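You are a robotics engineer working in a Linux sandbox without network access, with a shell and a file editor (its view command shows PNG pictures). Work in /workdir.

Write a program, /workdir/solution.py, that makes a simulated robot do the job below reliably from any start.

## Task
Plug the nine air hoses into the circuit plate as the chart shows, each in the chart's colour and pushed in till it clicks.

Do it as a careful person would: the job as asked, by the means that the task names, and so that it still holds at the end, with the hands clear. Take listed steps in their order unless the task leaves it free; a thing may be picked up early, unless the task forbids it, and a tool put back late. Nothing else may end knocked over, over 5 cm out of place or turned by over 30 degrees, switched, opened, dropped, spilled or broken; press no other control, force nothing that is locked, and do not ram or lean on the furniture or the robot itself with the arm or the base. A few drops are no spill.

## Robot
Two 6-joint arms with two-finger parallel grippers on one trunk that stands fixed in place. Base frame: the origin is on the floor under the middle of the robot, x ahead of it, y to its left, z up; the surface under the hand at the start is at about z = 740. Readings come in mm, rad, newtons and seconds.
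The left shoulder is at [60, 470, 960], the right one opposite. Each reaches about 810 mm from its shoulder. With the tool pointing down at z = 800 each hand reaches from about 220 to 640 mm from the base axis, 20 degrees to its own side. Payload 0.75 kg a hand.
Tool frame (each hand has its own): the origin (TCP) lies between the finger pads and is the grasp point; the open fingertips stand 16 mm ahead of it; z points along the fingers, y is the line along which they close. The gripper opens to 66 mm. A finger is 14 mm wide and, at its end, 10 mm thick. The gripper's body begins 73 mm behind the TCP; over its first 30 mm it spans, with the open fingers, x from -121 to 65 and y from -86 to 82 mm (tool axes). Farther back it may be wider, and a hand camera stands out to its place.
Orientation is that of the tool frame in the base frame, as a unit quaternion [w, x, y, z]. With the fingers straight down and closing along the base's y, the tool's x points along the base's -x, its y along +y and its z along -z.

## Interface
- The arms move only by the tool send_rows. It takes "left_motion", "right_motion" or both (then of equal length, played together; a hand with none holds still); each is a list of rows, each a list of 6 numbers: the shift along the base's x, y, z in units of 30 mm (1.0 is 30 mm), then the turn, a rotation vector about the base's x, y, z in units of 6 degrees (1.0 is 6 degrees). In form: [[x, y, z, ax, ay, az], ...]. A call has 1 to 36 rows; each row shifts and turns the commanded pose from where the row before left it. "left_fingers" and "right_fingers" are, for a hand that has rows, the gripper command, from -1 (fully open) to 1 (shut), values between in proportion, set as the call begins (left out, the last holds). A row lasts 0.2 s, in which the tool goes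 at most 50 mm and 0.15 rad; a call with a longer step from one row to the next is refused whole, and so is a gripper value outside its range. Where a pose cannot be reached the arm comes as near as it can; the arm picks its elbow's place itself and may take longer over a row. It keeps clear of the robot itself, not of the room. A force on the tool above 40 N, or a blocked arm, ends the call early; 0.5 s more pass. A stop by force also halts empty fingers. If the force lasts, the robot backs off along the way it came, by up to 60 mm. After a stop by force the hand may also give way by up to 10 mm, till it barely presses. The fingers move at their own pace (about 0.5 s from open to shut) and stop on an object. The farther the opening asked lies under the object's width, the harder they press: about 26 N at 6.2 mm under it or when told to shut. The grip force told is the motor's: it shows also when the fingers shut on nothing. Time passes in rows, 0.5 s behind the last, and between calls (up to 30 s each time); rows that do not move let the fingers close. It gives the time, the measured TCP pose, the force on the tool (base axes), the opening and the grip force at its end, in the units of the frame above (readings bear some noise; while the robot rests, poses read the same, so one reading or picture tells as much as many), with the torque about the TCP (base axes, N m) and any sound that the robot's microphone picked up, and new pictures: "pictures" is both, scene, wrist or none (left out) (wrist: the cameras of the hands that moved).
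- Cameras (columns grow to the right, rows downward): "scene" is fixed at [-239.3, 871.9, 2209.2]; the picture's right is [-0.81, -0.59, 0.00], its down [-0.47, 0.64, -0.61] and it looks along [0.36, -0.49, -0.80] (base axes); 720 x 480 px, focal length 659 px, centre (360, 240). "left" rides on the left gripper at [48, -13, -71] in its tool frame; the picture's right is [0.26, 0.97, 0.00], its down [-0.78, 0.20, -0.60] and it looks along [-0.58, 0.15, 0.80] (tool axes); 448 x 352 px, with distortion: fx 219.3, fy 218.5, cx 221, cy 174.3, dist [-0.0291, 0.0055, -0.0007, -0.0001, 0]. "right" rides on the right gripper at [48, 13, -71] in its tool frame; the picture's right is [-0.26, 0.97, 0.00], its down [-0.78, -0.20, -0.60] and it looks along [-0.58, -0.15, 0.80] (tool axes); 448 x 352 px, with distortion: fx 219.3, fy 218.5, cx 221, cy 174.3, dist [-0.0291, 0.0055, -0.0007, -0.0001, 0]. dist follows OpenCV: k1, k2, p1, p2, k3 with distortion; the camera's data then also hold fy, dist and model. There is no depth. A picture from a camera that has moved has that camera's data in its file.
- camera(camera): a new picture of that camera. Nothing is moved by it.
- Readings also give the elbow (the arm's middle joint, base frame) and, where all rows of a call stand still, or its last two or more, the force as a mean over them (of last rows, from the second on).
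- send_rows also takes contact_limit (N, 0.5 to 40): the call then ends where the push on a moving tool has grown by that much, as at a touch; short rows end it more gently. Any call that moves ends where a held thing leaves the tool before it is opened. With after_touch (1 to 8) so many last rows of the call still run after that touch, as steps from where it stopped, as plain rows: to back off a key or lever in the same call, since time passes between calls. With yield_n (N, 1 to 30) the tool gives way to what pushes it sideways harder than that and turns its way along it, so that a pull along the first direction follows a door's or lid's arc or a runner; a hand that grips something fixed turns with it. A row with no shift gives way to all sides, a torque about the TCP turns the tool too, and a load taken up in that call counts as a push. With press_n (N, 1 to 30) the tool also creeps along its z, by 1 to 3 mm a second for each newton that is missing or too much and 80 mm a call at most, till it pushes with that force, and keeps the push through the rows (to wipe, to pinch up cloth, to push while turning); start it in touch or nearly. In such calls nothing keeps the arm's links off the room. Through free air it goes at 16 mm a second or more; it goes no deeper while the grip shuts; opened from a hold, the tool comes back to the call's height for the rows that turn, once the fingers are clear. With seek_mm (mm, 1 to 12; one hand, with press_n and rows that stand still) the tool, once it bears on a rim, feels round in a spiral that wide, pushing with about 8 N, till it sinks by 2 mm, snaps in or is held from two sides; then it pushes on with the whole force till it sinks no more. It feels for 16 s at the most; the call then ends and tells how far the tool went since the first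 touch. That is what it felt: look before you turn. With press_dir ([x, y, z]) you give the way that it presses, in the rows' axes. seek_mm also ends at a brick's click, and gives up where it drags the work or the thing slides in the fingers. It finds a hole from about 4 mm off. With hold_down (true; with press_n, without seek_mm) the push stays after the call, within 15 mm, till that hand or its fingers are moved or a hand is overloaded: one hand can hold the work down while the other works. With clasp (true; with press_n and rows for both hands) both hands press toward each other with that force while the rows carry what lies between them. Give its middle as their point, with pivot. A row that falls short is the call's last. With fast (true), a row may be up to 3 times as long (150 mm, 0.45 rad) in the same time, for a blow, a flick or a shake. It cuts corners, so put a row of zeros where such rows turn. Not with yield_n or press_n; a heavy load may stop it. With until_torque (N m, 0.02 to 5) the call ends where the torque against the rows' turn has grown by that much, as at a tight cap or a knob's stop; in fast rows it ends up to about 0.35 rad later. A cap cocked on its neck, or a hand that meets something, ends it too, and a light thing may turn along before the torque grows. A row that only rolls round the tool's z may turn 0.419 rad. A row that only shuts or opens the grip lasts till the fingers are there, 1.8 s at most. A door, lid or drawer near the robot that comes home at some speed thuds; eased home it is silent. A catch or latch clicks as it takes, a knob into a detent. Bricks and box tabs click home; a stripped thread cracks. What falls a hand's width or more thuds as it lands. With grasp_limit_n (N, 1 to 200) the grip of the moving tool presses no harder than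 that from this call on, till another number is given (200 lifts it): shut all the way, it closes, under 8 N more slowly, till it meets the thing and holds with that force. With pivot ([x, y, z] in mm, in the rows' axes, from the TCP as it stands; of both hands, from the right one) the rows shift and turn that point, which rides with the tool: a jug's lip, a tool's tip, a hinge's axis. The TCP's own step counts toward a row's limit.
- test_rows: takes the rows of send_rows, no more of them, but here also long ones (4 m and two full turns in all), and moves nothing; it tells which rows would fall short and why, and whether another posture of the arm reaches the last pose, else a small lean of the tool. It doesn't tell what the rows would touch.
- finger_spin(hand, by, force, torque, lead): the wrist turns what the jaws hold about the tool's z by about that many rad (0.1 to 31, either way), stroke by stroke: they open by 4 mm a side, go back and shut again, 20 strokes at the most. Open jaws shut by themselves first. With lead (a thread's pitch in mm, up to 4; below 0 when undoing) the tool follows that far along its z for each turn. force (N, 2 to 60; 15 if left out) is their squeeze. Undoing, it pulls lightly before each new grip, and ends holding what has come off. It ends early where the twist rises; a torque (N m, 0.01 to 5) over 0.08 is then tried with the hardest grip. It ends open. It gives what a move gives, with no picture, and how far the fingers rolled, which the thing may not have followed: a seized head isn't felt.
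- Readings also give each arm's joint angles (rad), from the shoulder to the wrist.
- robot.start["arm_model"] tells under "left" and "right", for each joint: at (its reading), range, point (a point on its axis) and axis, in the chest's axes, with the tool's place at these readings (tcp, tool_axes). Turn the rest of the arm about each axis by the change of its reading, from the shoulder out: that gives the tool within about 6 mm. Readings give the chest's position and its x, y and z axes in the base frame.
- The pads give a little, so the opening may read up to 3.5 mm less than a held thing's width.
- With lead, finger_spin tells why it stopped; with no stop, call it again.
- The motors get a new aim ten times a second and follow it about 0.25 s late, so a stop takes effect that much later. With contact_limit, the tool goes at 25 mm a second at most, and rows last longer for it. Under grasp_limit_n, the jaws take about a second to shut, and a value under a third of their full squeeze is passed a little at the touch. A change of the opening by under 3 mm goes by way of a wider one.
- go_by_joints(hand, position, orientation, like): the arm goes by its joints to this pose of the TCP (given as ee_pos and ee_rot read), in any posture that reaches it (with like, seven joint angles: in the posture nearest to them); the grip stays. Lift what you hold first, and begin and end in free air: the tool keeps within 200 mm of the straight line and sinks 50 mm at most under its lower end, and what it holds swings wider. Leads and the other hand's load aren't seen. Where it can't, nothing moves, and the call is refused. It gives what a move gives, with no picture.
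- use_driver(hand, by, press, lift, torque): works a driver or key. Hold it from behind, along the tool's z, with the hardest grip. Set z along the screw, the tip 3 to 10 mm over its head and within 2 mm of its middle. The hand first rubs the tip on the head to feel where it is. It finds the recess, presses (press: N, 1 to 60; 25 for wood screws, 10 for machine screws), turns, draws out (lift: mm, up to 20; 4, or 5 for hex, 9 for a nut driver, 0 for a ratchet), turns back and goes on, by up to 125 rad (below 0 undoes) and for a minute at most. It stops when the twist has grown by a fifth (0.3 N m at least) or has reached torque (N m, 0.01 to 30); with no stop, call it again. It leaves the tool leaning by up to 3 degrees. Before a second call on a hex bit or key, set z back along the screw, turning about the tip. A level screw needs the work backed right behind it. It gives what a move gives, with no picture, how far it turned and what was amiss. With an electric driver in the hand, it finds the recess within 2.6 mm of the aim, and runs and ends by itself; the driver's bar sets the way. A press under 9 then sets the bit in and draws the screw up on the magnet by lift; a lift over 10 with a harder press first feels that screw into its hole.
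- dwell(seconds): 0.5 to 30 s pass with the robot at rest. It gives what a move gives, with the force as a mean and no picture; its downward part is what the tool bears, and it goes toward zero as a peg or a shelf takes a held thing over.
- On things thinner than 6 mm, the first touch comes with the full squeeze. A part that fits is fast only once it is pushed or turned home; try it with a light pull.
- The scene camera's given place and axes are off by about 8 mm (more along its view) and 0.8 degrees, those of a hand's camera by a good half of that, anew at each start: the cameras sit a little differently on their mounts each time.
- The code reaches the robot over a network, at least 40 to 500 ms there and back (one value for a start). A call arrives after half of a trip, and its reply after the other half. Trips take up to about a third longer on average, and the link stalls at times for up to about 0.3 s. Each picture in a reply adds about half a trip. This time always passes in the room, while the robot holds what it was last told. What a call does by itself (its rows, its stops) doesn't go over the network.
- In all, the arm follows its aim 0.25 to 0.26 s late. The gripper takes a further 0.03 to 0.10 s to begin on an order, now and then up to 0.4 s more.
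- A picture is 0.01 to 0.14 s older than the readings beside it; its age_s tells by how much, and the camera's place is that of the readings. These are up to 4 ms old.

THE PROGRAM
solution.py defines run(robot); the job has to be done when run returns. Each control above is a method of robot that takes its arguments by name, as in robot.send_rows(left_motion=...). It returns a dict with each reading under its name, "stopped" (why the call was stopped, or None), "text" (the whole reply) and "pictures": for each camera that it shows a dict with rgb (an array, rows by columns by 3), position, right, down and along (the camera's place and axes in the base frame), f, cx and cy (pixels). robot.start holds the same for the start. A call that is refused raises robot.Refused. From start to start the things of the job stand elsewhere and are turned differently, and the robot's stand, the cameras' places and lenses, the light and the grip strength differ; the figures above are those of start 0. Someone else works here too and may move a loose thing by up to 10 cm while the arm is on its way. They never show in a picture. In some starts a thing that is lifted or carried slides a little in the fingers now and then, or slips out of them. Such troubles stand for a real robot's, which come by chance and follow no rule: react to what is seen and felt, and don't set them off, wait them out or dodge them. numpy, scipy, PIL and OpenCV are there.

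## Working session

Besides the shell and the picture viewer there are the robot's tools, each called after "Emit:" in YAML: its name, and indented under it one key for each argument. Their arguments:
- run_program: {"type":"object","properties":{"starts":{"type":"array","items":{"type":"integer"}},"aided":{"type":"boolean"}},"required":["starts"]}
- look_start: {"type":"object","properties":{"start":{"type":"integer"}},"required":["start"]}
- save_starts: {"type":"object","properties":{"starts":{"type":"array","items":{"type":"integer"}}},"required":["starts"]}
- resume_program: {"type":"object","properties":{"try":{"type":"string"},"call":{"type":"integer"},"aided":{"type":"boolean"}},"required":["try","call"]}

Start 0 reads:
t: 0.0
left_ee_pos: [346.2, 64.9, 965.8]
left_ee_rot: [-0.005, 0.002, 1.0, 0.007]
left_ft_force: [0.5, 0.0, -0.2]
left_moment: [0.03, 0.0, 0.01]
left_width: 66.0
left_grip_force: 0.0
left_joint angles: [0.956, 0.518, 0.0, 1.136, 0.002, 1.504, 0.951]
left_elbow: [178.7, 305.4, 1191.7]
right_ee_pos: [410.6, -272.5, 1042.5]
right_ee_rot: [-0.008, -0.001, 1.0, -0.003]
right_ft_force: [-0.9, 0.7, -0.1]
right_moment: [0.02, -0.04, 0.02]
right_width: 66.2
right_grip_force: 0.1
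right_joint angles: [0.513, 0.157, 0.0, 1.428, 0.002, 1.573, 0.51]
right_elbow: [152.9, -417.9, 1248.4]
chest position: [-0.2, 0.1, 959.8]
chest axes: [[1.0, -0.0004, 0.0], [0.0004, 1.0, 0.0], [0.0, 0.0, 1.0]]
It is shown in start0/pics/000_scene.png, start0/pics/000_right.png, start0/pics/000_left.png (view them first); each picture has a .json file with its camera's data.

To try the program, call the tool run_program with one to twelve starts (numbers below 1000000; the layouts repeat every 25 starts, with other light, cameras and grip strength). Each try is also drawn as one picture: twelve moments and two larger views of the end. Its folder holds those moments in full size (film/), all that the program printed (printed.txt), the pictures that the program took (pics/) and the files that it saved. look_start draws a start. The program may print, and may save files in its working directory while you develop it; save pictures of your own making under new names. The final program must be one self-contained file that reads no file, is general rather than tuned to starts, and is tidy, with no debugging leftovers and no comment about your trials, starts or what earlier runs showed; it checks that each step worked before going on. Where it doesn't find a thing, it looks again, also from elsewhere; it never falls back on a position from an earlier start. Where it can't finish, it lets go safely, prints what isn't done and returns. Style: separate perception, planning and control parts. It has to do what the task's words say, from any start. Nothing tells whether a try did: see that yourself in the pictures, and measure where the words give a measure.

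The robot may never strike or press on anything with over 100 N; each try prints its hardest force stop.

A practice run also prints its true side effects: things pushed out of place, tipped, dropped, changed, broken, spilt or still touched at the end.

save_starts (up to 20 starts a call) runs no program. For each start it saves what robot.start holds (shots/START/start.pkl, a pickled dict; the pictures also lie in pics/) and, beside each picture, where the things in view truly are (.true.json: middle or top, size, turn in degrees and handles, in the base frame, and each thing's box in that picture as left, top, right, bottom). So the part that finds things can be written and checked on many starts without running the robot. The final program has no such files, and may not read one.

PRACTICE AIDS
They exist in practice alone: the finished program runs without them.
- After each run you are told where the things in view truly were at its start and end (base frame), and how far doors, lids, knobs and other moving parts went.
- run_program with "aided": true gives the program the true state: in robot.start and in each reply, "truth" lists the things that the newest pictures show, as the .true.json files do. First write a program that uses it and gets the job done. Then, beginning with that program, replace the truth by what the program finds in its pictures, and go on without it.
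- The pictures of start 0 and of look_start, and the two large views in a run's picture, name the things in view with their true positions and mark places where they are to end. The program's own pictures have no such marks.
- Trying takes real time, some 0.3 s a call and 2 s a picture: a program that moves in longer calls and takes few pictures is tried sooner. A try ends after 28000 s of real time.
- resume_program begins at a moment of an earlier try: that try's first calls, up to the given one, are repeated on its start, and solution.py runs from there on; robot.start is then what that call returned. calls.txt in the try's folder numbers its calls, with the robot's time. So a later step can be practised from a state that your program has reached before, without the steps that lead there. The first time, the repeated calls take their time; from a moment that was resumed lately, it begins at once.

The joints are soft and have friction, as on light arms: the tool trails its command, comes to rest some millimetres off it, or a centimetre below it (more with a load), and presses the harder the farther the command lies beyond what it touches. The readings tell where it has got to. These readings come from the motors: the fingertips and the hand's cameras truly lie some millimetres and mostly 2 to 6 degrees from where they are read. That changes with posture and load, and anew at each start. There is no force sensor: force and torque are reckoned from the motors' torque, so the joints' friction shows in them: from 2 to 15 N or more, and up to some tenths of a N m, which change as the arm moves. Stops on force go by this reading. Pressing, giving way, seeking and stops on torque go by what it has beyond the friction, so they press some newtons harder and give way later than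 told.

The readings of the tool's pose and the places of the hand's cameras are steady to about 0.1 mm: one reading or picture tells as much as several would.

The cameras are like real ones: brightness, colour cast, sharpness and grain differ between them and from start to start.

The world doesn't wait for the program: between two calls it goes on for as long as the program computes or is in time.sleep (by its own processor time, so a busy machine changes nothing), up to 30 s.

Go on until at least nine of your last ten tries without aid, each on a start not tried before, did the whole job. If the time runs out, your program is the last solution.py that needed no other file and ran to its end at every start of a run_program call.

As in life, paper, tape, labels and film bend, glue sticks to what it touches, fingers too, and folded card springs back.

```bash
cd /workdir; ls -laR . | head -50; for f in start0/pics/*.json; do echo $f; cat $f; echo; done; nproc; free -g; python3 -c "import cv2, scipy, numpy; print(cv2.__version__, scipy.__version__, numpy.__version__)"
```

```text
.:
total 16
drwxr-xr-x  4 agent agent 4096 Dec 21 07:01 .
drwxr-xr-x 22 root  root  4096 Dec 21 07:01 ..
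drwxr-xr-x  2 agent agent 4096 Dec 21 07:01 pics
drwxr-xr-x  3 agent agent 4096 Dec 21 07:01 start0

./pics:
total 8
drwxr-xr-x 2 agent agent 4096 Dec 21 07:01 .
drwxr-xr-x 4 agent agent 4096 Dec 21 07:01 ..

./start0:
total 12
drwxr-xr-x 3 agent agent 4096 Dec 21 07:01 .
drwxr-xr-x 4 agent agent 4096 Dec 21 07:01 ..
drwxr-xr-x 2 agent agent 4096 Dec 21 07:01 pics

./start0/pics:
total 900
drwxr-xr-x 2 agent agent   4096 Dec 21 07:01 .
drwxr-xr-x 3 agent agent   4096 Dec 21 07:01 ..
-rw-r--r-- 1 agent agent    274 Jan  1  1970 000_left.json
-rw-r--r-- 1 agent agent 240691 Jan  1  1970 000_left.png
-rw-r--r-- 1 agent agent    278 Jan  1  1970 000_right.json
-rw-r--r-- 1 agent agent 205082 Jan  1  1970 000_right.png
-rw-r--r-- 1 agent agent    197 Jan  1  1970 000_scene.json
-rw-r--r-- 1 agent agent 447296 Jan  1  1970 000_scene.png
start0/pics/000_left.json
{"position": [298.7, 51.2, 1037.2], "right": [-0.2528, 0.9674, 0.0167], "down": [0.7824, 0.1943, 0.5916], "along": [0.5691, 0.1627, -0.806], "f": 219.3, "cx": 221.0, "cy": 174.3, "fy": 218.5, "dist": [-0.0291, 0.0055, -0.0007, -0.0001, 0], "model": "radial", "age_s": 0.127}
start0/pics/000_right.json
{"position": [363.3, -259.5, 1114.4], "right": [0.2531, 0.9673, -0.0109], "down": [0.785, -0.1988, 0.5868], "along": [0.5654, -0.1571, -0.8097], "f": 219.3, "cx": 221.0, "cy": 174.3, "fy": 218.5, "dist": [-0.0291, 0.0055, -0.0007, -0.0001, 0], "model": "radial", "age_s": 0.128}
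start0/pics/000_scene.json
{"position": [-239.3, 871.9, 2209.2], "right": [-0.8073, -0.5902, 0.0], "down": [-0.4697, 0.6425, -0.6055], "along": [0.3573, -0.4888, -0.7959], "f": 659.4, "cx": 360.0, "cy": 240.0, "age_s": 0.14}
2
               total        used        free      shared  buff/cache   available
Mem:               3           0           3           0           0           3
Swap:              0           0           0
4.12.0 1.16.1 2.3.5
```

View /workdir/start0/pics/000_scene.png

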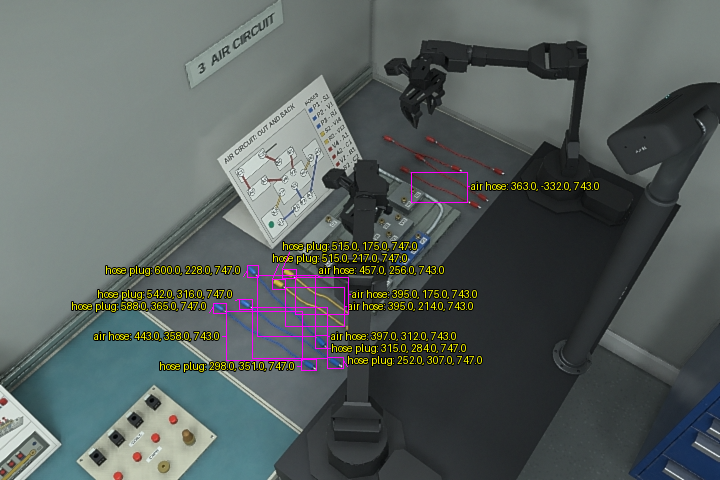

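View /workdir/start0/pics/000_right.png

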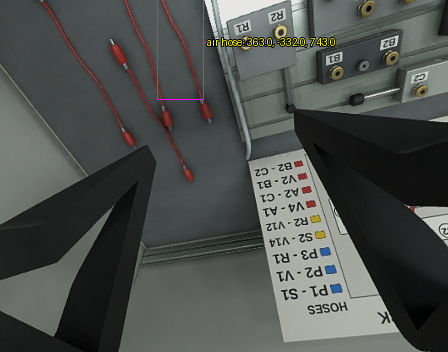

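View /workdir/start0/pics/000_left.png

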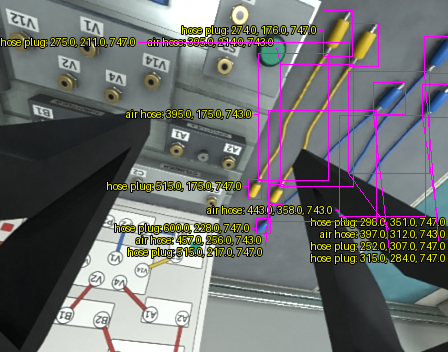

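Emit:
save_starts:
  starts: [0,1,2,3,4,5,6,7,8,9,10,11,12,13,14,15,16,17,18,19]

```text
shots/0: start.pkl, pics/000_scene.true.json, pics/000_right.true.json, pics/000_left.true.json
shots/1: start.pkl, pics/000_scene.true.json, pics/000_right.true.json, pics/000_left.true.json
shots/2: start.pkl, pics/000_scene.true.json, pics/000_right.true.json, pics/000_left.true.json
shots/3: start.pkl, pics/000_scene.true.json, pics/000_right.true.json, pics/000_left.true.json
shots/4: start.pkl, pics/000_scene.true.json, pics/000_right.true.json, pics/000_left.true.json
shots/5: start.pkl, pics/000_scene.true.json, pics/000_right.true.json, pics/000_left.true.json
shots/6: start.pkl, pics/000_scene.true.json, pics/000_right.true.json, pics/000_left.true.json
shots/7: start.pkl, pics/000_scene.true.json, pics/000_right.true.json, pics/000_left.true.json
shots/8: start.pkl, pics/000_scene.true.json, pics/000_right.true.json, pics/000_left.true.json
shots/9: start.pkl, pics/000_scene.true.json, pics/000_right.true.json, pics/000_left.true.json
shots/10: start.pkl, pics/000_scene.true.json, pics/000_right.true.json, pics/000_left.true.json
shots/11: start.pkl, pics/000_scene.true.json, pics/000_right.true.json, pics/000_left.true.json
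shots/12: start.pkl, pics/000_scene.true.json, pics/000_right.true.json, pics/000_left.true.json
shots/13: start.pkl, pics/000_scene.true.json, pics/000_right.true.json, pics/000_left.true.json
shots/14: start.pkl, pics/000_scene.true.json, pics/000_right.true.json, pics/000_left.true.json
shots/15: start.pkl, pics/000_scene.true.json, pics/000_right.true.json, pics/000_left.true.json
shots/16: start.pkl, pics/000_scene.true.json, pics/000_right.true.json, pics/000_left.true.json
shots/17: start.pkl, pics/000_scene.true.json, pics/000_right.true.json, pics/000_left.true.json
shots/18: start.pkl, pics/000_scene.true.json, pics/000_right.true.json, pics/000_left.true.json
shots/19: start.pkl, pics/000_scene.true.json, pics/000_right.true.json, pics/000_left.true.json
```

Emit:
save_starts:
  starts: [20,21,22,23,24]

```text
shots/20: start.pkl, pics/000_scene.true.json, pics/000_right.true.json, pics/000_left.true.json
shots/21: start.pkl, pics/000_scene.true.json, pics/000_right.true.json, pics/000_left.true.json
shots/22: start.pkl, pics/000_scene.true.json, pics/000_right.true.json, pics/000_left.true.json
shots/23: start.pkl, pics/000_scene.true.json, pics/000_right.true.json, pics/000_left.true.json
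shots/24: start.pkl, pics/000_scene.true.json, pics/000_right.true.json, pics/000_left.true.json
```

```bash
cd /workdir; ls -R shots/0; cat shots/0/pics/000_scene.true.json; echo; cat shots/0/pics/000_left.true.json; echo;  cat shots/0/pics/000_right.true.json; python3 -c "
import pickle
d=pickle.load(open('shots/0/start.pkl','rb'))
for k,v in d.items():
    if k=='pictures':
        for c,p in v.items():
            print(c,{kk:(vv.shape if kk=='rgb' else vv) for kk,vv in p.items()})
    else: print(k,repr(v))
"; pip list 2>/dev/null; which gcc g++ cc clang
```

```text
shots/0:
pics
start.pkl

shots/0/pics:
000_left.json
000_left.png
000_left.true.json
000_right.json
000_right.png
000_right.true.json
000_scene.json
000_scene.png
000_scene.true.json
{"time_s": 0.0, "things": [{"name": "air hose", "centre": [443.0, 358.0, 743.0], "corners": [[319.0, 352.0, 747.0], [568.0, 364.0, 747.0], [568.0, 364.0, 747.0], [319.0, 352.0, 747.0]], "top_z": 747.0, "box": [226, 311, 302, 360]}, {"name": "hose plug", "centre": [298.0, 351.0, 747.0], "size": [14.0, 14.0, 45.0], "yaw": -87.0, "tilt": 90, "foot_top_z": [740.0, 754.0], "box": [301, 359, 316, 370]}, {"name": "hose plug", "centre": [588.0, 365.0, 747.0], "size": [14.0, 14.0, 45.0], "yaw": -87.0, "tilt": 90, "foot_top_z": [740.0, 754.0], "box": [213, 303, 226, 313]}, {"name": "air hose", "centre": [397.0, 312.0, 743.0], "corners": [[272.0, 308.0, 747.0], [522.0, 315.0, 747.0], [522.0, 315.0, 747.0], [272.0, 308.0, 747.0]], "top_z": 747.0, "box": [252, 307, 327, 358]}, {"name": "hose plug", "centre": [252.0, 307.0, 747.0], "size": [14.0, 14.0, 45.0], "yaw": -88.0, "tilt": 90, "foot_top_z": [740.0, 754.0], "box": [327, 357, 343, 368]}, {"name": "hose plug", "centre": [542.0, 316.0, 747.0], "size": [14.0, 14.0, 45.0], "yaw": -88.0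, "tilt": 90, "foot_top_z": [740.0, 754.0], "box": [239, 299, 252, 309]}, {"name": "air hose", "centre": [457.0, 256.0, 743.0], "corners": [[580.0, 232.0, 747.0], [580.0, 232.0, 747.0], [334.0, 280.0, 747.0], [334.0, 280.0, 747.0]], "top_z": 747.0, "box": [257, 275, 315, 336]}, {"name": "hose plug", "centre": [315.0, 284.0, 747.0], "size": [14.0, 14.0, 45.0], "yaw": -101.0, "tilt": 90, "foot_top_z": [740.0, 754.0], "box": [315, 335, 327, 348]}, {"name": "hose plug", "centre": [600.0, 228.0, 747.0], "size": [14.0, 14.0, 45.0], "yaw": -101.0, "tilt": 90, "foot_top_z": [740.0, 754.0], "box": [247, 265, 258, 277]}, {"name": "air hose", "centre": [395.0, 214.0, 743.0], "corners": [[295.0, 212.0, 747.0], [495.0, 216.0, 747.0], [495.0, 216.0, 747.0], [295.0, 212.0, 747.0]], "top_z": 747.0, "box": [285, 287, 344, 326]}, {"name": "hose plug", "centre": [275.0, 211.0, 747.0], "size": [14.0, 14.0, 45.0], "yaw": -89.0, "tilt": 90, "foot_top_z": [740.0, 754.0]}, {"name": "hose plug", "centre": [515.0, 217.0, 747.0], "size": [14.0, 14.0, 45.0], "yaw": -89.0, "tilt": 90, "foot_top_z": [740.0, 754.0], "box": [272, 279, 285, 289]}, {"name": "air hose", "centre": [395.0, 175.0, 743.0], "corners": [[295.0, 176.0, 747.0], [495.0, 175.0, 747.0], [495.0, 175.0, 747.0], [295.0, 176.0, 747.0]], "top_z": 747.0, "box": [295, 277, 348, 314]}, {"name": "hose plug", "centre": [274.0, 176.0, 747.0], "size": [14.0, 14.0, 45.0], "yaw": -90.0, "tilt": 90, "foot_top_z": [740.0, 754.0]}, {"name": "hose plug", "centre": [515.0, 175.0, 747.0], "size": [14.0, 14.0, 45.0], "yaw": -90.0, "tilt": 90, "foot_top_z": [740.0, 754.0], "box": [282, 269, 296, 278]}, {"name": "air hose", "centre": [363.0, -332.0, 743.0], "corners": [[263.0, -335.0, 747.0], [463.0, -329.0, 747.0], [463.0, -329.0, 747.0], [263.0, -335.0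, 747.0]], "top_z": 747.0, "box": [411, 172, 467, 202]}]}
{"time_s": 0.0, "things": [{"name": "air hose", "centre": [443.0, 358.0, 743.0], "corners": [[319.0, 352.0, 747.0], [568.0, 364.0, 747.0], [568.0, 364.0, 747.0], [319.0, 352.0, 747.0]], "top_z": 747.0, "box": [339, 115, 425, 216]}, {"name": "hose plug", "centre": [298.0, 351.0, 747.0], "size": [14.0, 14.0, 45.0], "yaw": -87.0, "tilt": 90, "foot_top_z": [740.0, 754.0], "box": [422, 84, 452, 117]}, {"name": "hose plug", "centre": [588.0, 365.0, 747.0], "size": [14.0, 14.0, 45.0], "yaw": -87.0, "tilt": 90, "foot_top_z": [740.0, 754.0]}, {"name": "air hose", "centre": [397.0, 312.0, 743.0], "corners": [[272.0, 308.0, 747.0], [522.0, 315.0, 747.0], [522.0, 315.0, 747.0], [272.0, 308.0, 747.0]], "top_z": 747.0, "box": [348, 71, 429, 173]}, {"name": "hose plug", "centre": [252.0, 307.0, 747.0], "size": [14.0, 14.0, 45.0], "yaw": -88.0, "tilt": 90, "foot_top_z": [740.0, 754.0], "box": [424, 36, 452, 73]}, {"name": "hose plug", "centre": [542.0, 316.0, 747.0], "size": [14.0, 14.0, 45.0], "yaw": -88.0, "tilt": 90, "foot_top_z": [740.0, 754.0]}, {"name": "air hose", "centre": [457.0, 256.0, 743.0], "corners": [[580.0, 232.0, 747.0], [580.0, 232.0, 747.0], [334.0, 280.0, 747.0], [334.0, 280.0, 747.0]], "top_z": 747.0, "box": [268, 110, 376, 221]}, {"name": "hose plug", "centre": [315.0, 284.0, 747.0], "size": [14.0, 14.0, 45.0], "yaw": -101.0, "tilt": 90, "foot_top_z": [740.0, 754.0], "box": [373, 82, 405, 114]}, {"name": "hose plug", "centre": [600.0, 228.0, 747.0], "size": [14.0, 14.0, 45.0], "yaw": -101.0, "tilt": 90, "foot_top_z": [740.0, 754.0], "box": [256, 218, 270, 233]}, {"name": "air hose", "centre": [395.0, 214.0, 743.0], "corners": [[295.0, 212.0, 747.0], [495.0, 216.0, 747.0], [495.0, 216.0, 747.0], [295.0, 212.0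, 747.0]], "top_z": 747.0, "box": [280, 64, 353, 186]}, {"name": "hose plug", "centre": [275.0, 211.0, 747.0], "size": [14.0, 14.0, 45.0], "yaw": -89.0, "tilt": 90, "foot_top_z": [740.0, 754.0], "box": [349, 23, 378, 66]}, {"name": "hose plug", "centre": [515.0, 217.0, 747.0], "size": [14.0, 14.0, 45.0], "yaw": -89.0, "tilt": 90, "foot_top_z": [740.0, 754.0], "box": [269, 184, 283, 204]}, {"name": "air hose", "centre": [395.0, 175.0, 743.0], "corners": [[295.0, 176.0, 747.0], [495.0, 175.0, 747.0], [495.0, 175.0, 747.0], [295.0, 176.0, 747.0]], "top_z": 747.0, "box": [258, 53, 328, 180]}, {"name": "hose plug", "centre": [274.0, 176.0, 747.0], "size": [14.0, 14.0, 45.0], "yaw": -90.0, "tilt": 90, "foot_top_z": [740.0, 754.0], "box": [323, 10, 352, 56]}, {"name": "hose plug", "centre": [515.0, 175.0, 747.0], "size": [14.0, 14.0, 45.0], "yaw": -90.0, "tilt": 90, "foot_top_z": [740.0, 754.0], "box": [248, 179, 261, 199]}, {"name": "air hose", "centre": [363.0, -332.0, 743.0], "corners": [[263.0, -335.0, 747.0], [463.0, -329.0, 747.0], [463.0, -329.0, 747.0], [263.0, -335.0, 747.0]], "top_z": 747.0}]}
{"time_s": 0.0, "things": [{"name": "air hose", "centre": [443.0, 358.0, 743.0], "corners": [[319.0, 352.0, 747.0], [568.0, 364.0, 747.0], [568.0, 364.0, 747.0], [319.0, 352.0, 747.0]], "top_z": 747.0}, {"name": "hose plug", "centre": [298.0, 351.0, 747.0], "size": [14.0, 14.0, 45.0], "yaw": -87.0, "tilt": 90, "foot_top_z": [740.0, 754.0]}, {"name": "hose plug", "centre": [588.0, 365.0, 747.0], "size": [14.0, 14.0, 45.0], "yaw": -87.0, "tilt": 90, "foot_top_z": [740.0, 754.0]}, {"name": "air hose", "centre": [397.0, 312.0, 743.0], "corners": [[272.0, 308.0, 747.0], [522.0, 315.0, 747.0], [522.0, 315.0, 747.0], [272.0, 308.0, 747.0]], "top_z": 747.0}, {"name": "hose plug", "centre":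 [252.0, 307.0, 747.0], "size": [14.0, 14.0, 45.0], "yaw": -88.0, "tilt": 90, "foot_top_z": [740.0, 754.0]}, {"name": "hose plug", "centre": [542.0, 316.0, 747.0], "size": [14.0, 14.0, 45.0], "yaw": -88.0, "tilt": 90, "foot_top_z": [740.0, 754.0]}, {"name": "air hose", "centre": [457.0, 256.0, 743.0], "corners": [[580.0, 232.0, 747.0], [580.0, 232.0, 747.0], [334.0, 280.0, 747.0], [334.0, 280.0, 747.0]], "top_z": 747.0}, {"name": "hose plug", "centre": [315.0, 284.0, 747.0], "size": [14.0, 14.0, 45.0], "yaw": -101.0, "tilt": 90, "foot_top_z": [740.0, 754.0]}, {"name": "hose plug", "centre": [600.0, 228.0, 747.0], "size": [14.0, 14.0, 45.0], "yaw": -101.0, "tilt": 90, "foot_top_z": [740.0, 754.0]}, {"name": "air hose", "centre": [395.0, 214.0, 743.0], "corners": [[295.0, 212.0, 747.0], [495.0, 216.0, 747.0], [495.0, 216.0, 747.0], [295.0, 212.0, 747.0]], "top_z": 747.0}, {"name": "hose plug", "centre": [275.0, 211.0, 747.0], "size": [14.0, 14.0, 45.0], "yaw": -89.0, "tilt": 90, "foot_top_z": [740.0, 754.0]}, {"name": "hose plug", "centre": [515.0, 217.0, 747.0], "size": [14.0, 14.0, 45.0], "yaw": -89.0, "tilt": 90, "foot_top_z": [740.0, 754.0]}, {"name": "air hose", "centre": [395.0, 175.0, 743.0], "corners": [[295.0, 176.0, 747.0], [495.0, 175.0, 747.0], [495.0, 175.0, 747.0], [295.0, 176.0, 747.0]], "top_z": 747.0}, {"name": "hose plug", "centre": [274.0, 176.0, 747.0], "size": [14.0, 14.0, 45.0], "yaw": -90.0, "tilt": 90, "foot_top_z": [740.0, 754.0]}, {"name": "hose plug", "centre": [515.0, 175.0, 747.0], "size": [14.0, 14.0, 45.0], "yaw": -90.0, "tilt": 90, "foot_top_z": [740.0, 754.0]}, {"name": "air hose", "centre": [363.0, -332.0, 743.0], "corners": [[263.0, -335.0, 747.0], [463.0, -329.0, 747.0], [463.0, -329.0, 747.0], [263.0, -335.0, 747.0]], "top_z": 747.0, "box":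 [157, -9, 203, 99]}]}stopped None
text 't: 0.0\nleft_ee_pos: [346.2, 64.9, 965.8]\nleft_ee_rot: [-0.005, 0.002, 1.0, 0.007]\nleft_ft_force: [0.5, 0.0, -0.2]\nleft_moment: [0.03, 0.0, 0.01]\nleft_width: 66.0\nleft_grip_force: 0.0\nleft_joint angles: [0.956, 0.518, 0.0, 1.136, 0.002, 1.504, 0.951]\nleft_elbow: [178.7, 305.4, 1191.7]\nright_ee_pos: [410.6, -272.5, 1042.5]\nright_ee_rot: [-0.008, -0.001, 1.0, -0.003]\nright_ft_force: [-0.9, 0.7, -0.1]\nright_moment: [0.02, -0.04, 0.02]\nright_width: 66.2\nright_grip_force: 0.1\nright_joint angles: [0.513, 0.157, 0.0, 1.428, 0.002, 1.573, 0.51]\nright_elbow: [152.9, -417.9, 1248.4]\nchest position: [-0.2, 0.1, 959.8]\nchest axes: [[1.0, -0.0004, 0.0], [0.0004, 1.0, 0.0], [0.0, 0.0, 1.0]]'
t 0.0
left_ee_pos [346.2, 64.9, 965.8]
left_ee_rot [-0.005, 0.002, 1.0, 0.007]
left_ft_force [0.5, 0.0, -0.2]
left_moment [0.03, 0.0, 0.01]
left_width 66.0
left_grip_force 0.0
left_joint angles [0.956, 0.518, 0.0, 1.136, 0.002, 1.504, 0.951]
left_elbow [178.7, 305.4, 1191.7]
right_ee_pos [410.6, -272.5, 1042.5]
right_ee_rot [-0.008, -0.001, 1.0, -0.003]
right_ft_force [-0.9, 0.7, -0.1]
right_moment [0.02, -0.04, 0.02]
right_width 66.2
right_grip_force 0.1
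right_joint angles [0.513, 0.157, 0.0, 1.428, 0.002, 1.573, 0.51]
right_elbow [152.9, -417.9, 1248.4]
chest position [-0.2, 0.1, 959.8]
chest axes [[1.0, -0.0004, 0.0], [0.0004, 1.0, 0.0], [0.0, 0.0, 1.0]]
scene {'position': array([-239.3,  871.9, 2209.2]), 'right': array([-0.8073, -0.5902,  0.    ]), 'down': array([-0.4697,  0.6425, -0.6055]), 'along': array([ 0.3573, -0.4888, -0.7959]), 'f': 659.4, 'cx': 360.0, 'cy': 240.0, 'age_s': 0.14, 'rgb': (480, 720, 3)}
right {'position': array([ 363.3, -259.5, 1114.4]), 'right': array([ 0.2531,  0.9673, -0.0109]), 'down': array([ 0.785 , -0.1988,  0.5868]), 'along': array([ 0.5654, -0.1571, -0.8097]), 'f': 219.3, 'cx': 221.0, 'cy': 174.3, 'fy': 218.5, 'dist': array([-0.0291,  0.0055, -0.0007, -0.0001,  0.    ]), 'model': 'radial', 'age_s': 0.128, 'rgb': (352, 448, 3)}
left {'position': array([ 298.7,   51.2, 1037.2]), 'right': array([-0.2528,  0.9674,  0.0167]), 'down': array([0.7824, 0.1943, 0.5916]), 'along': array([ 0.5691,  0.1627, -0.806 ]), 'f': 219.3, 'cx': 221.0, 'cy': 174.3, 'fy': 218.5, 'dist': array([-0.0291,  0.0055, -0.0007, -0.0001,  0.    ]), 'model': 'radial', 'age_s': 0.127, 'rgb': (352, 448, 3)}
arm_model {'left': {'at': [0.95557, 0.51871, 0.0, 1.13673, 0.00122, 1.5043, 0.95086], 'range': [[-3.05433, 3.05433], [-1.81514, 1.22173], [0.0, 0.0], [0.03491, 3.10669], [-3.05433, 3.05433], [-1.8326, 2.19911], [-3.05433, 3.05433]], 'point': [[60.0, 470.0, -48.1], [60.0, 470.0, 0.0], [60.0, 470.0, 0.0], [175.7, 306.3, 231.0], [290.7, 143.5, 214.1], [348.2, 62.2, 205.7], [347.0, 63.6, 100.9]], 'axis': [[0.0, 0.0, -1.0], [0.8167, 0.5771, 0.0], [0.0, 0.0, 0.0], [0.8167, 0.5771, 0.0], [-0.575, 0.8138, 0.0845], [0.8166, 0.5772, -0.0012], [0.0114, -0.0141, 0.9998]], 'slides': [False, False, False, False, False, False, False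], 'tcp': [346.0, 65.0, 5.9], 'tool_axes': [[-0.9999, 0.0038, 0.0107], [0.004, 0.9999, 0.014], [-0.0106, 0.0141, -0.9998]]}, 'right': {'at': [0.5126, 0.15795, 0.0, 1.42855, 0.00105, 1.57272, 0.50894], 'range': [[-3.05433, 3.05433], [-1.81514, 1.22173], [0.0, 0.0], [0.03491, 3.10669], [-3.05433, 3.05433], [-1.8326, 2.19911], [-3.05433, 3.05433]], 'point': [[60.0, -470.0, -48.0], [60.0, -470.0, 0.0], [60.0, -470.0, 0.0], [152.4, -418.0, 286.9], [326.6, -320.0, 283.8], [413.8, -270.9, 282.2], [412.1, -271.7, 177.5]], 'axis': [[0.0, 0.0, 1.0], [-0.4904, 0.8715, 0.0], [0.0, 0.0, 0.0], [-0.4904, 0.8715, 0.0], [0.8714, 0.4903, -0.0156], [-0.4904, 0.8715, 0.001], [-0.0158, -0.0077, -0.9998]], 'slides': [False, False, False, False, False, False, False], 'tcp': [410.7, -272.5, 82.5], 'tool_axes': [[-0.9999, -0.0027, 0.015], [-0.0028, 1.0, -0.0077], [-0.015, -0.0077, -0.9999]]}}which: no gcc in (/usr/local/sbin:/usr/local/bin:/usr/sbin:/usr/bin:/sbin:/bin)
which: no g++ in (/usr/local/sbin:/usr/local/bin:/usr/sbin:/usr/bin:/sbin:/bin)
which: no cc in (/usr/local/sbin:/usr/local/bin:/usr/sbin:/usr/bin:/sbin:/bin)
which: no clang in (/usr/local/sbin:/usr/local/bin:/usr/sbin:/usr/bin:/sbin:/bin)
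```

```bash
cd /workdir; mkdir -p v; python3 -c "
import pickle,cv2,numpy as np
ims=[]
for s in range(25):
    d=pickle.load(open(f'shots/{s}/start.pkl','rb'))
    im=d['pictures']['scene']['rgb'][...,::-1].copy()
    cv2.putText(im,str(s),(10,30),0,1,(0,255,255),2)
    ims.append(im)
    print(s,d['left_ee_pos'],d['right_ee_pos'],d['chest position'],d['pictures']['scene']['position'],d['pictures']['scene']['f'],d['pictures']['left']['f'])
for k in range(0,24,6):
    cv2.imwrite(f'v/sc{k}.png',np.vstack([np.hstack(ims[k+i:k+i+2]) for i in (0,2,4)]))
"; python3 -c "
import sys; print(sys.version)
import pkgutil; print([m.name for m in pkgutil.iter_modules() if 'site-packages' in str(m.module_finder) or 'dist-packages' in str(m.module_finder)])"
```

```text
0 [346.2, 64.9, 965.8] [410.6, -272.5, 1042.5] [-0.2, 0.1, 959.8] [-239.3  871.9 2209.2] 659.4 219.3
1 [274.4, 91.5, 1075.1] [312.8, -164.1, 1045.8] [-0.0, 0.0, 960.1] [ 161.   571.3 1583.1] 498.8 219.3
2 [344.9, 71.1, 966.0] [320.2, -149.5, 1050.9] [0.0, -0.1, 960.0] [ 140.   772.3 1282.8] 560.1 219.3
3 [341.4, 88.8, 1012.2] [314.3, -161.6, 1072.5] [-0.0, -0.1, 960.1] [ -37.4  765.9 1159. ] 658.7 219.3
4 [281.3, 64.9, 1051.2] [365.5, -277.7, 1043.8] [0.1, 0.1, 960.0] [-386.5  809.4 2093.5] 659.4 219.3
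5 [336.6, 104.9, 1009.4] [372.8, -187.1, 1004.9] [-0.2, 0.0, 959.9] [-135.8  869.8 1693.7] 659.4 219.3
6 [276.8, 83.3, 1063.2] [306.0, -175.8, 1062.3] [0.1, 0.0, 960.0] [ 188.6  490.1 1671.7] 470.0 219.3
7 [281.4, 64.0, 1047.8] [381.2, -278.4, 1061.6] [-0.1, 0.2, 960.0] [  -8.2  793.1 1762.3] 659.4 219.3
8 [279.2, 73.2, 1084.8] [402.1, -290.3, 1034.2] [0.0, -0.0, 960.0] [ 212.4  640.  1444.6] 479.3 219.3
9 [385.6, 155.7, 966.9] [340.7, -241.1, 1096.9] [-0.0, -0.0, 960.0] [ 155.1 -211.4 1859.6] 503.6 219.3
10 [372.1, 651.2, 957.7] [444.0, -313.8, 1036.2] [0.1, -0.1, 960.0] [  10.4  566.9 1740.6] 642.8 219.3
11 [276.7, 83.7, 1072.7] [396.1, -247.8, 1037.9] [0.1, -0.1, 960.1] [-3.0000e-01 -9.3800e+01  2.1596e+03] 659.4 219.3
12 [323.8, 141.0, 998.5] [406.5, -249.0, 1022.3] [-0.0, -0.2, 959.9] [ 127.9 -330.3 1837.4] 420.4 219.3
13 [344.3, 75.2, 1020.9] [305.7, -175.8, 1072.5] [-0.1, -0.1, 960.1] [ 184.5  434.9 1698. ] 443.8 219.3
14 [337.2, 102.8, 1008.9] [318.6, -151.9, 1029.2] [0.1, 0.2, 960.0] [  27.3 -210.5 2170.7] 659.4 219.3
15 [343.1, 81.2, 966.1] [366.1, -200.2, 1024.9] [-0.1, 0.1, 960.1] [  41.3  808.8 1189.1] 630.1 219.3
16 [334.7, 112.3, 1032.2] [373.7, -185.3, 1021.5] [0.1, -0.1, 960.1] [-139.3  -12.4 1477.6] 315.1 219.3
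17 [337.0, 104.8, 1032.1] [461.0, -302.3, 994.8] [0.0, -0.1, 959.9] [-210.6 1251.3 1801.6] 659.4 219.3
18 [332.3, 118.2, 1019.6] [315.4, -157.8, 1064.6] [0.1, -0.1, 960.1] [ 112.7  705.5 1386.9] 513.9 219.3
19 [345.0, 71.5, 995.1] [308.0, -173.3, 1094.1] [-0.3, 0.0, 960.1] [ -91.8  647.6 1887.3] 659.4 219.3
20 [344.5, 75.5, 1017.6] [348.6, -292.9, 1039.7] [-0.0, 0.0, 960.0] [ 222.8  376.6 1689.9] 413.3 219.3
21 [340.3, 90.7, 966.4] [314.5, -160.0, 1041.6] [-0.1, 0.1, 959.9] [  24.2  718.2 1250.4] 600.1 219.3
22 [272.2, 96.8, 1072.9] [363.8, -204.4, 1018.8] [0.1, 0.0, 960.0] [ 127.8  615.  1513.3] 537.3 219.3
23 [270.5, 101.5, 1065.3] [425.1, -283.4, 993.5] [0.0, 0.1, 960.1] [ 159.1  665.1 1519.7] 535.0 219.3
24 [347.4, 57.6, 965.8] [351.3, -225.2, 1042.4] [0.2, 0.0, 960.0] [-355.4  841.2 2079.4] 659.4 219.3
3.13.15 (main, Aug  5 2026, 12:25:43) [GCC 15.3.0]
['OpenGL', 'PIL', 'absl', 'etils', 'fsspec', 'glfw', 'importlib_resources', 'mujoco', 'numpy', 'scipy', 'typing_extensions', 'zipp']
```

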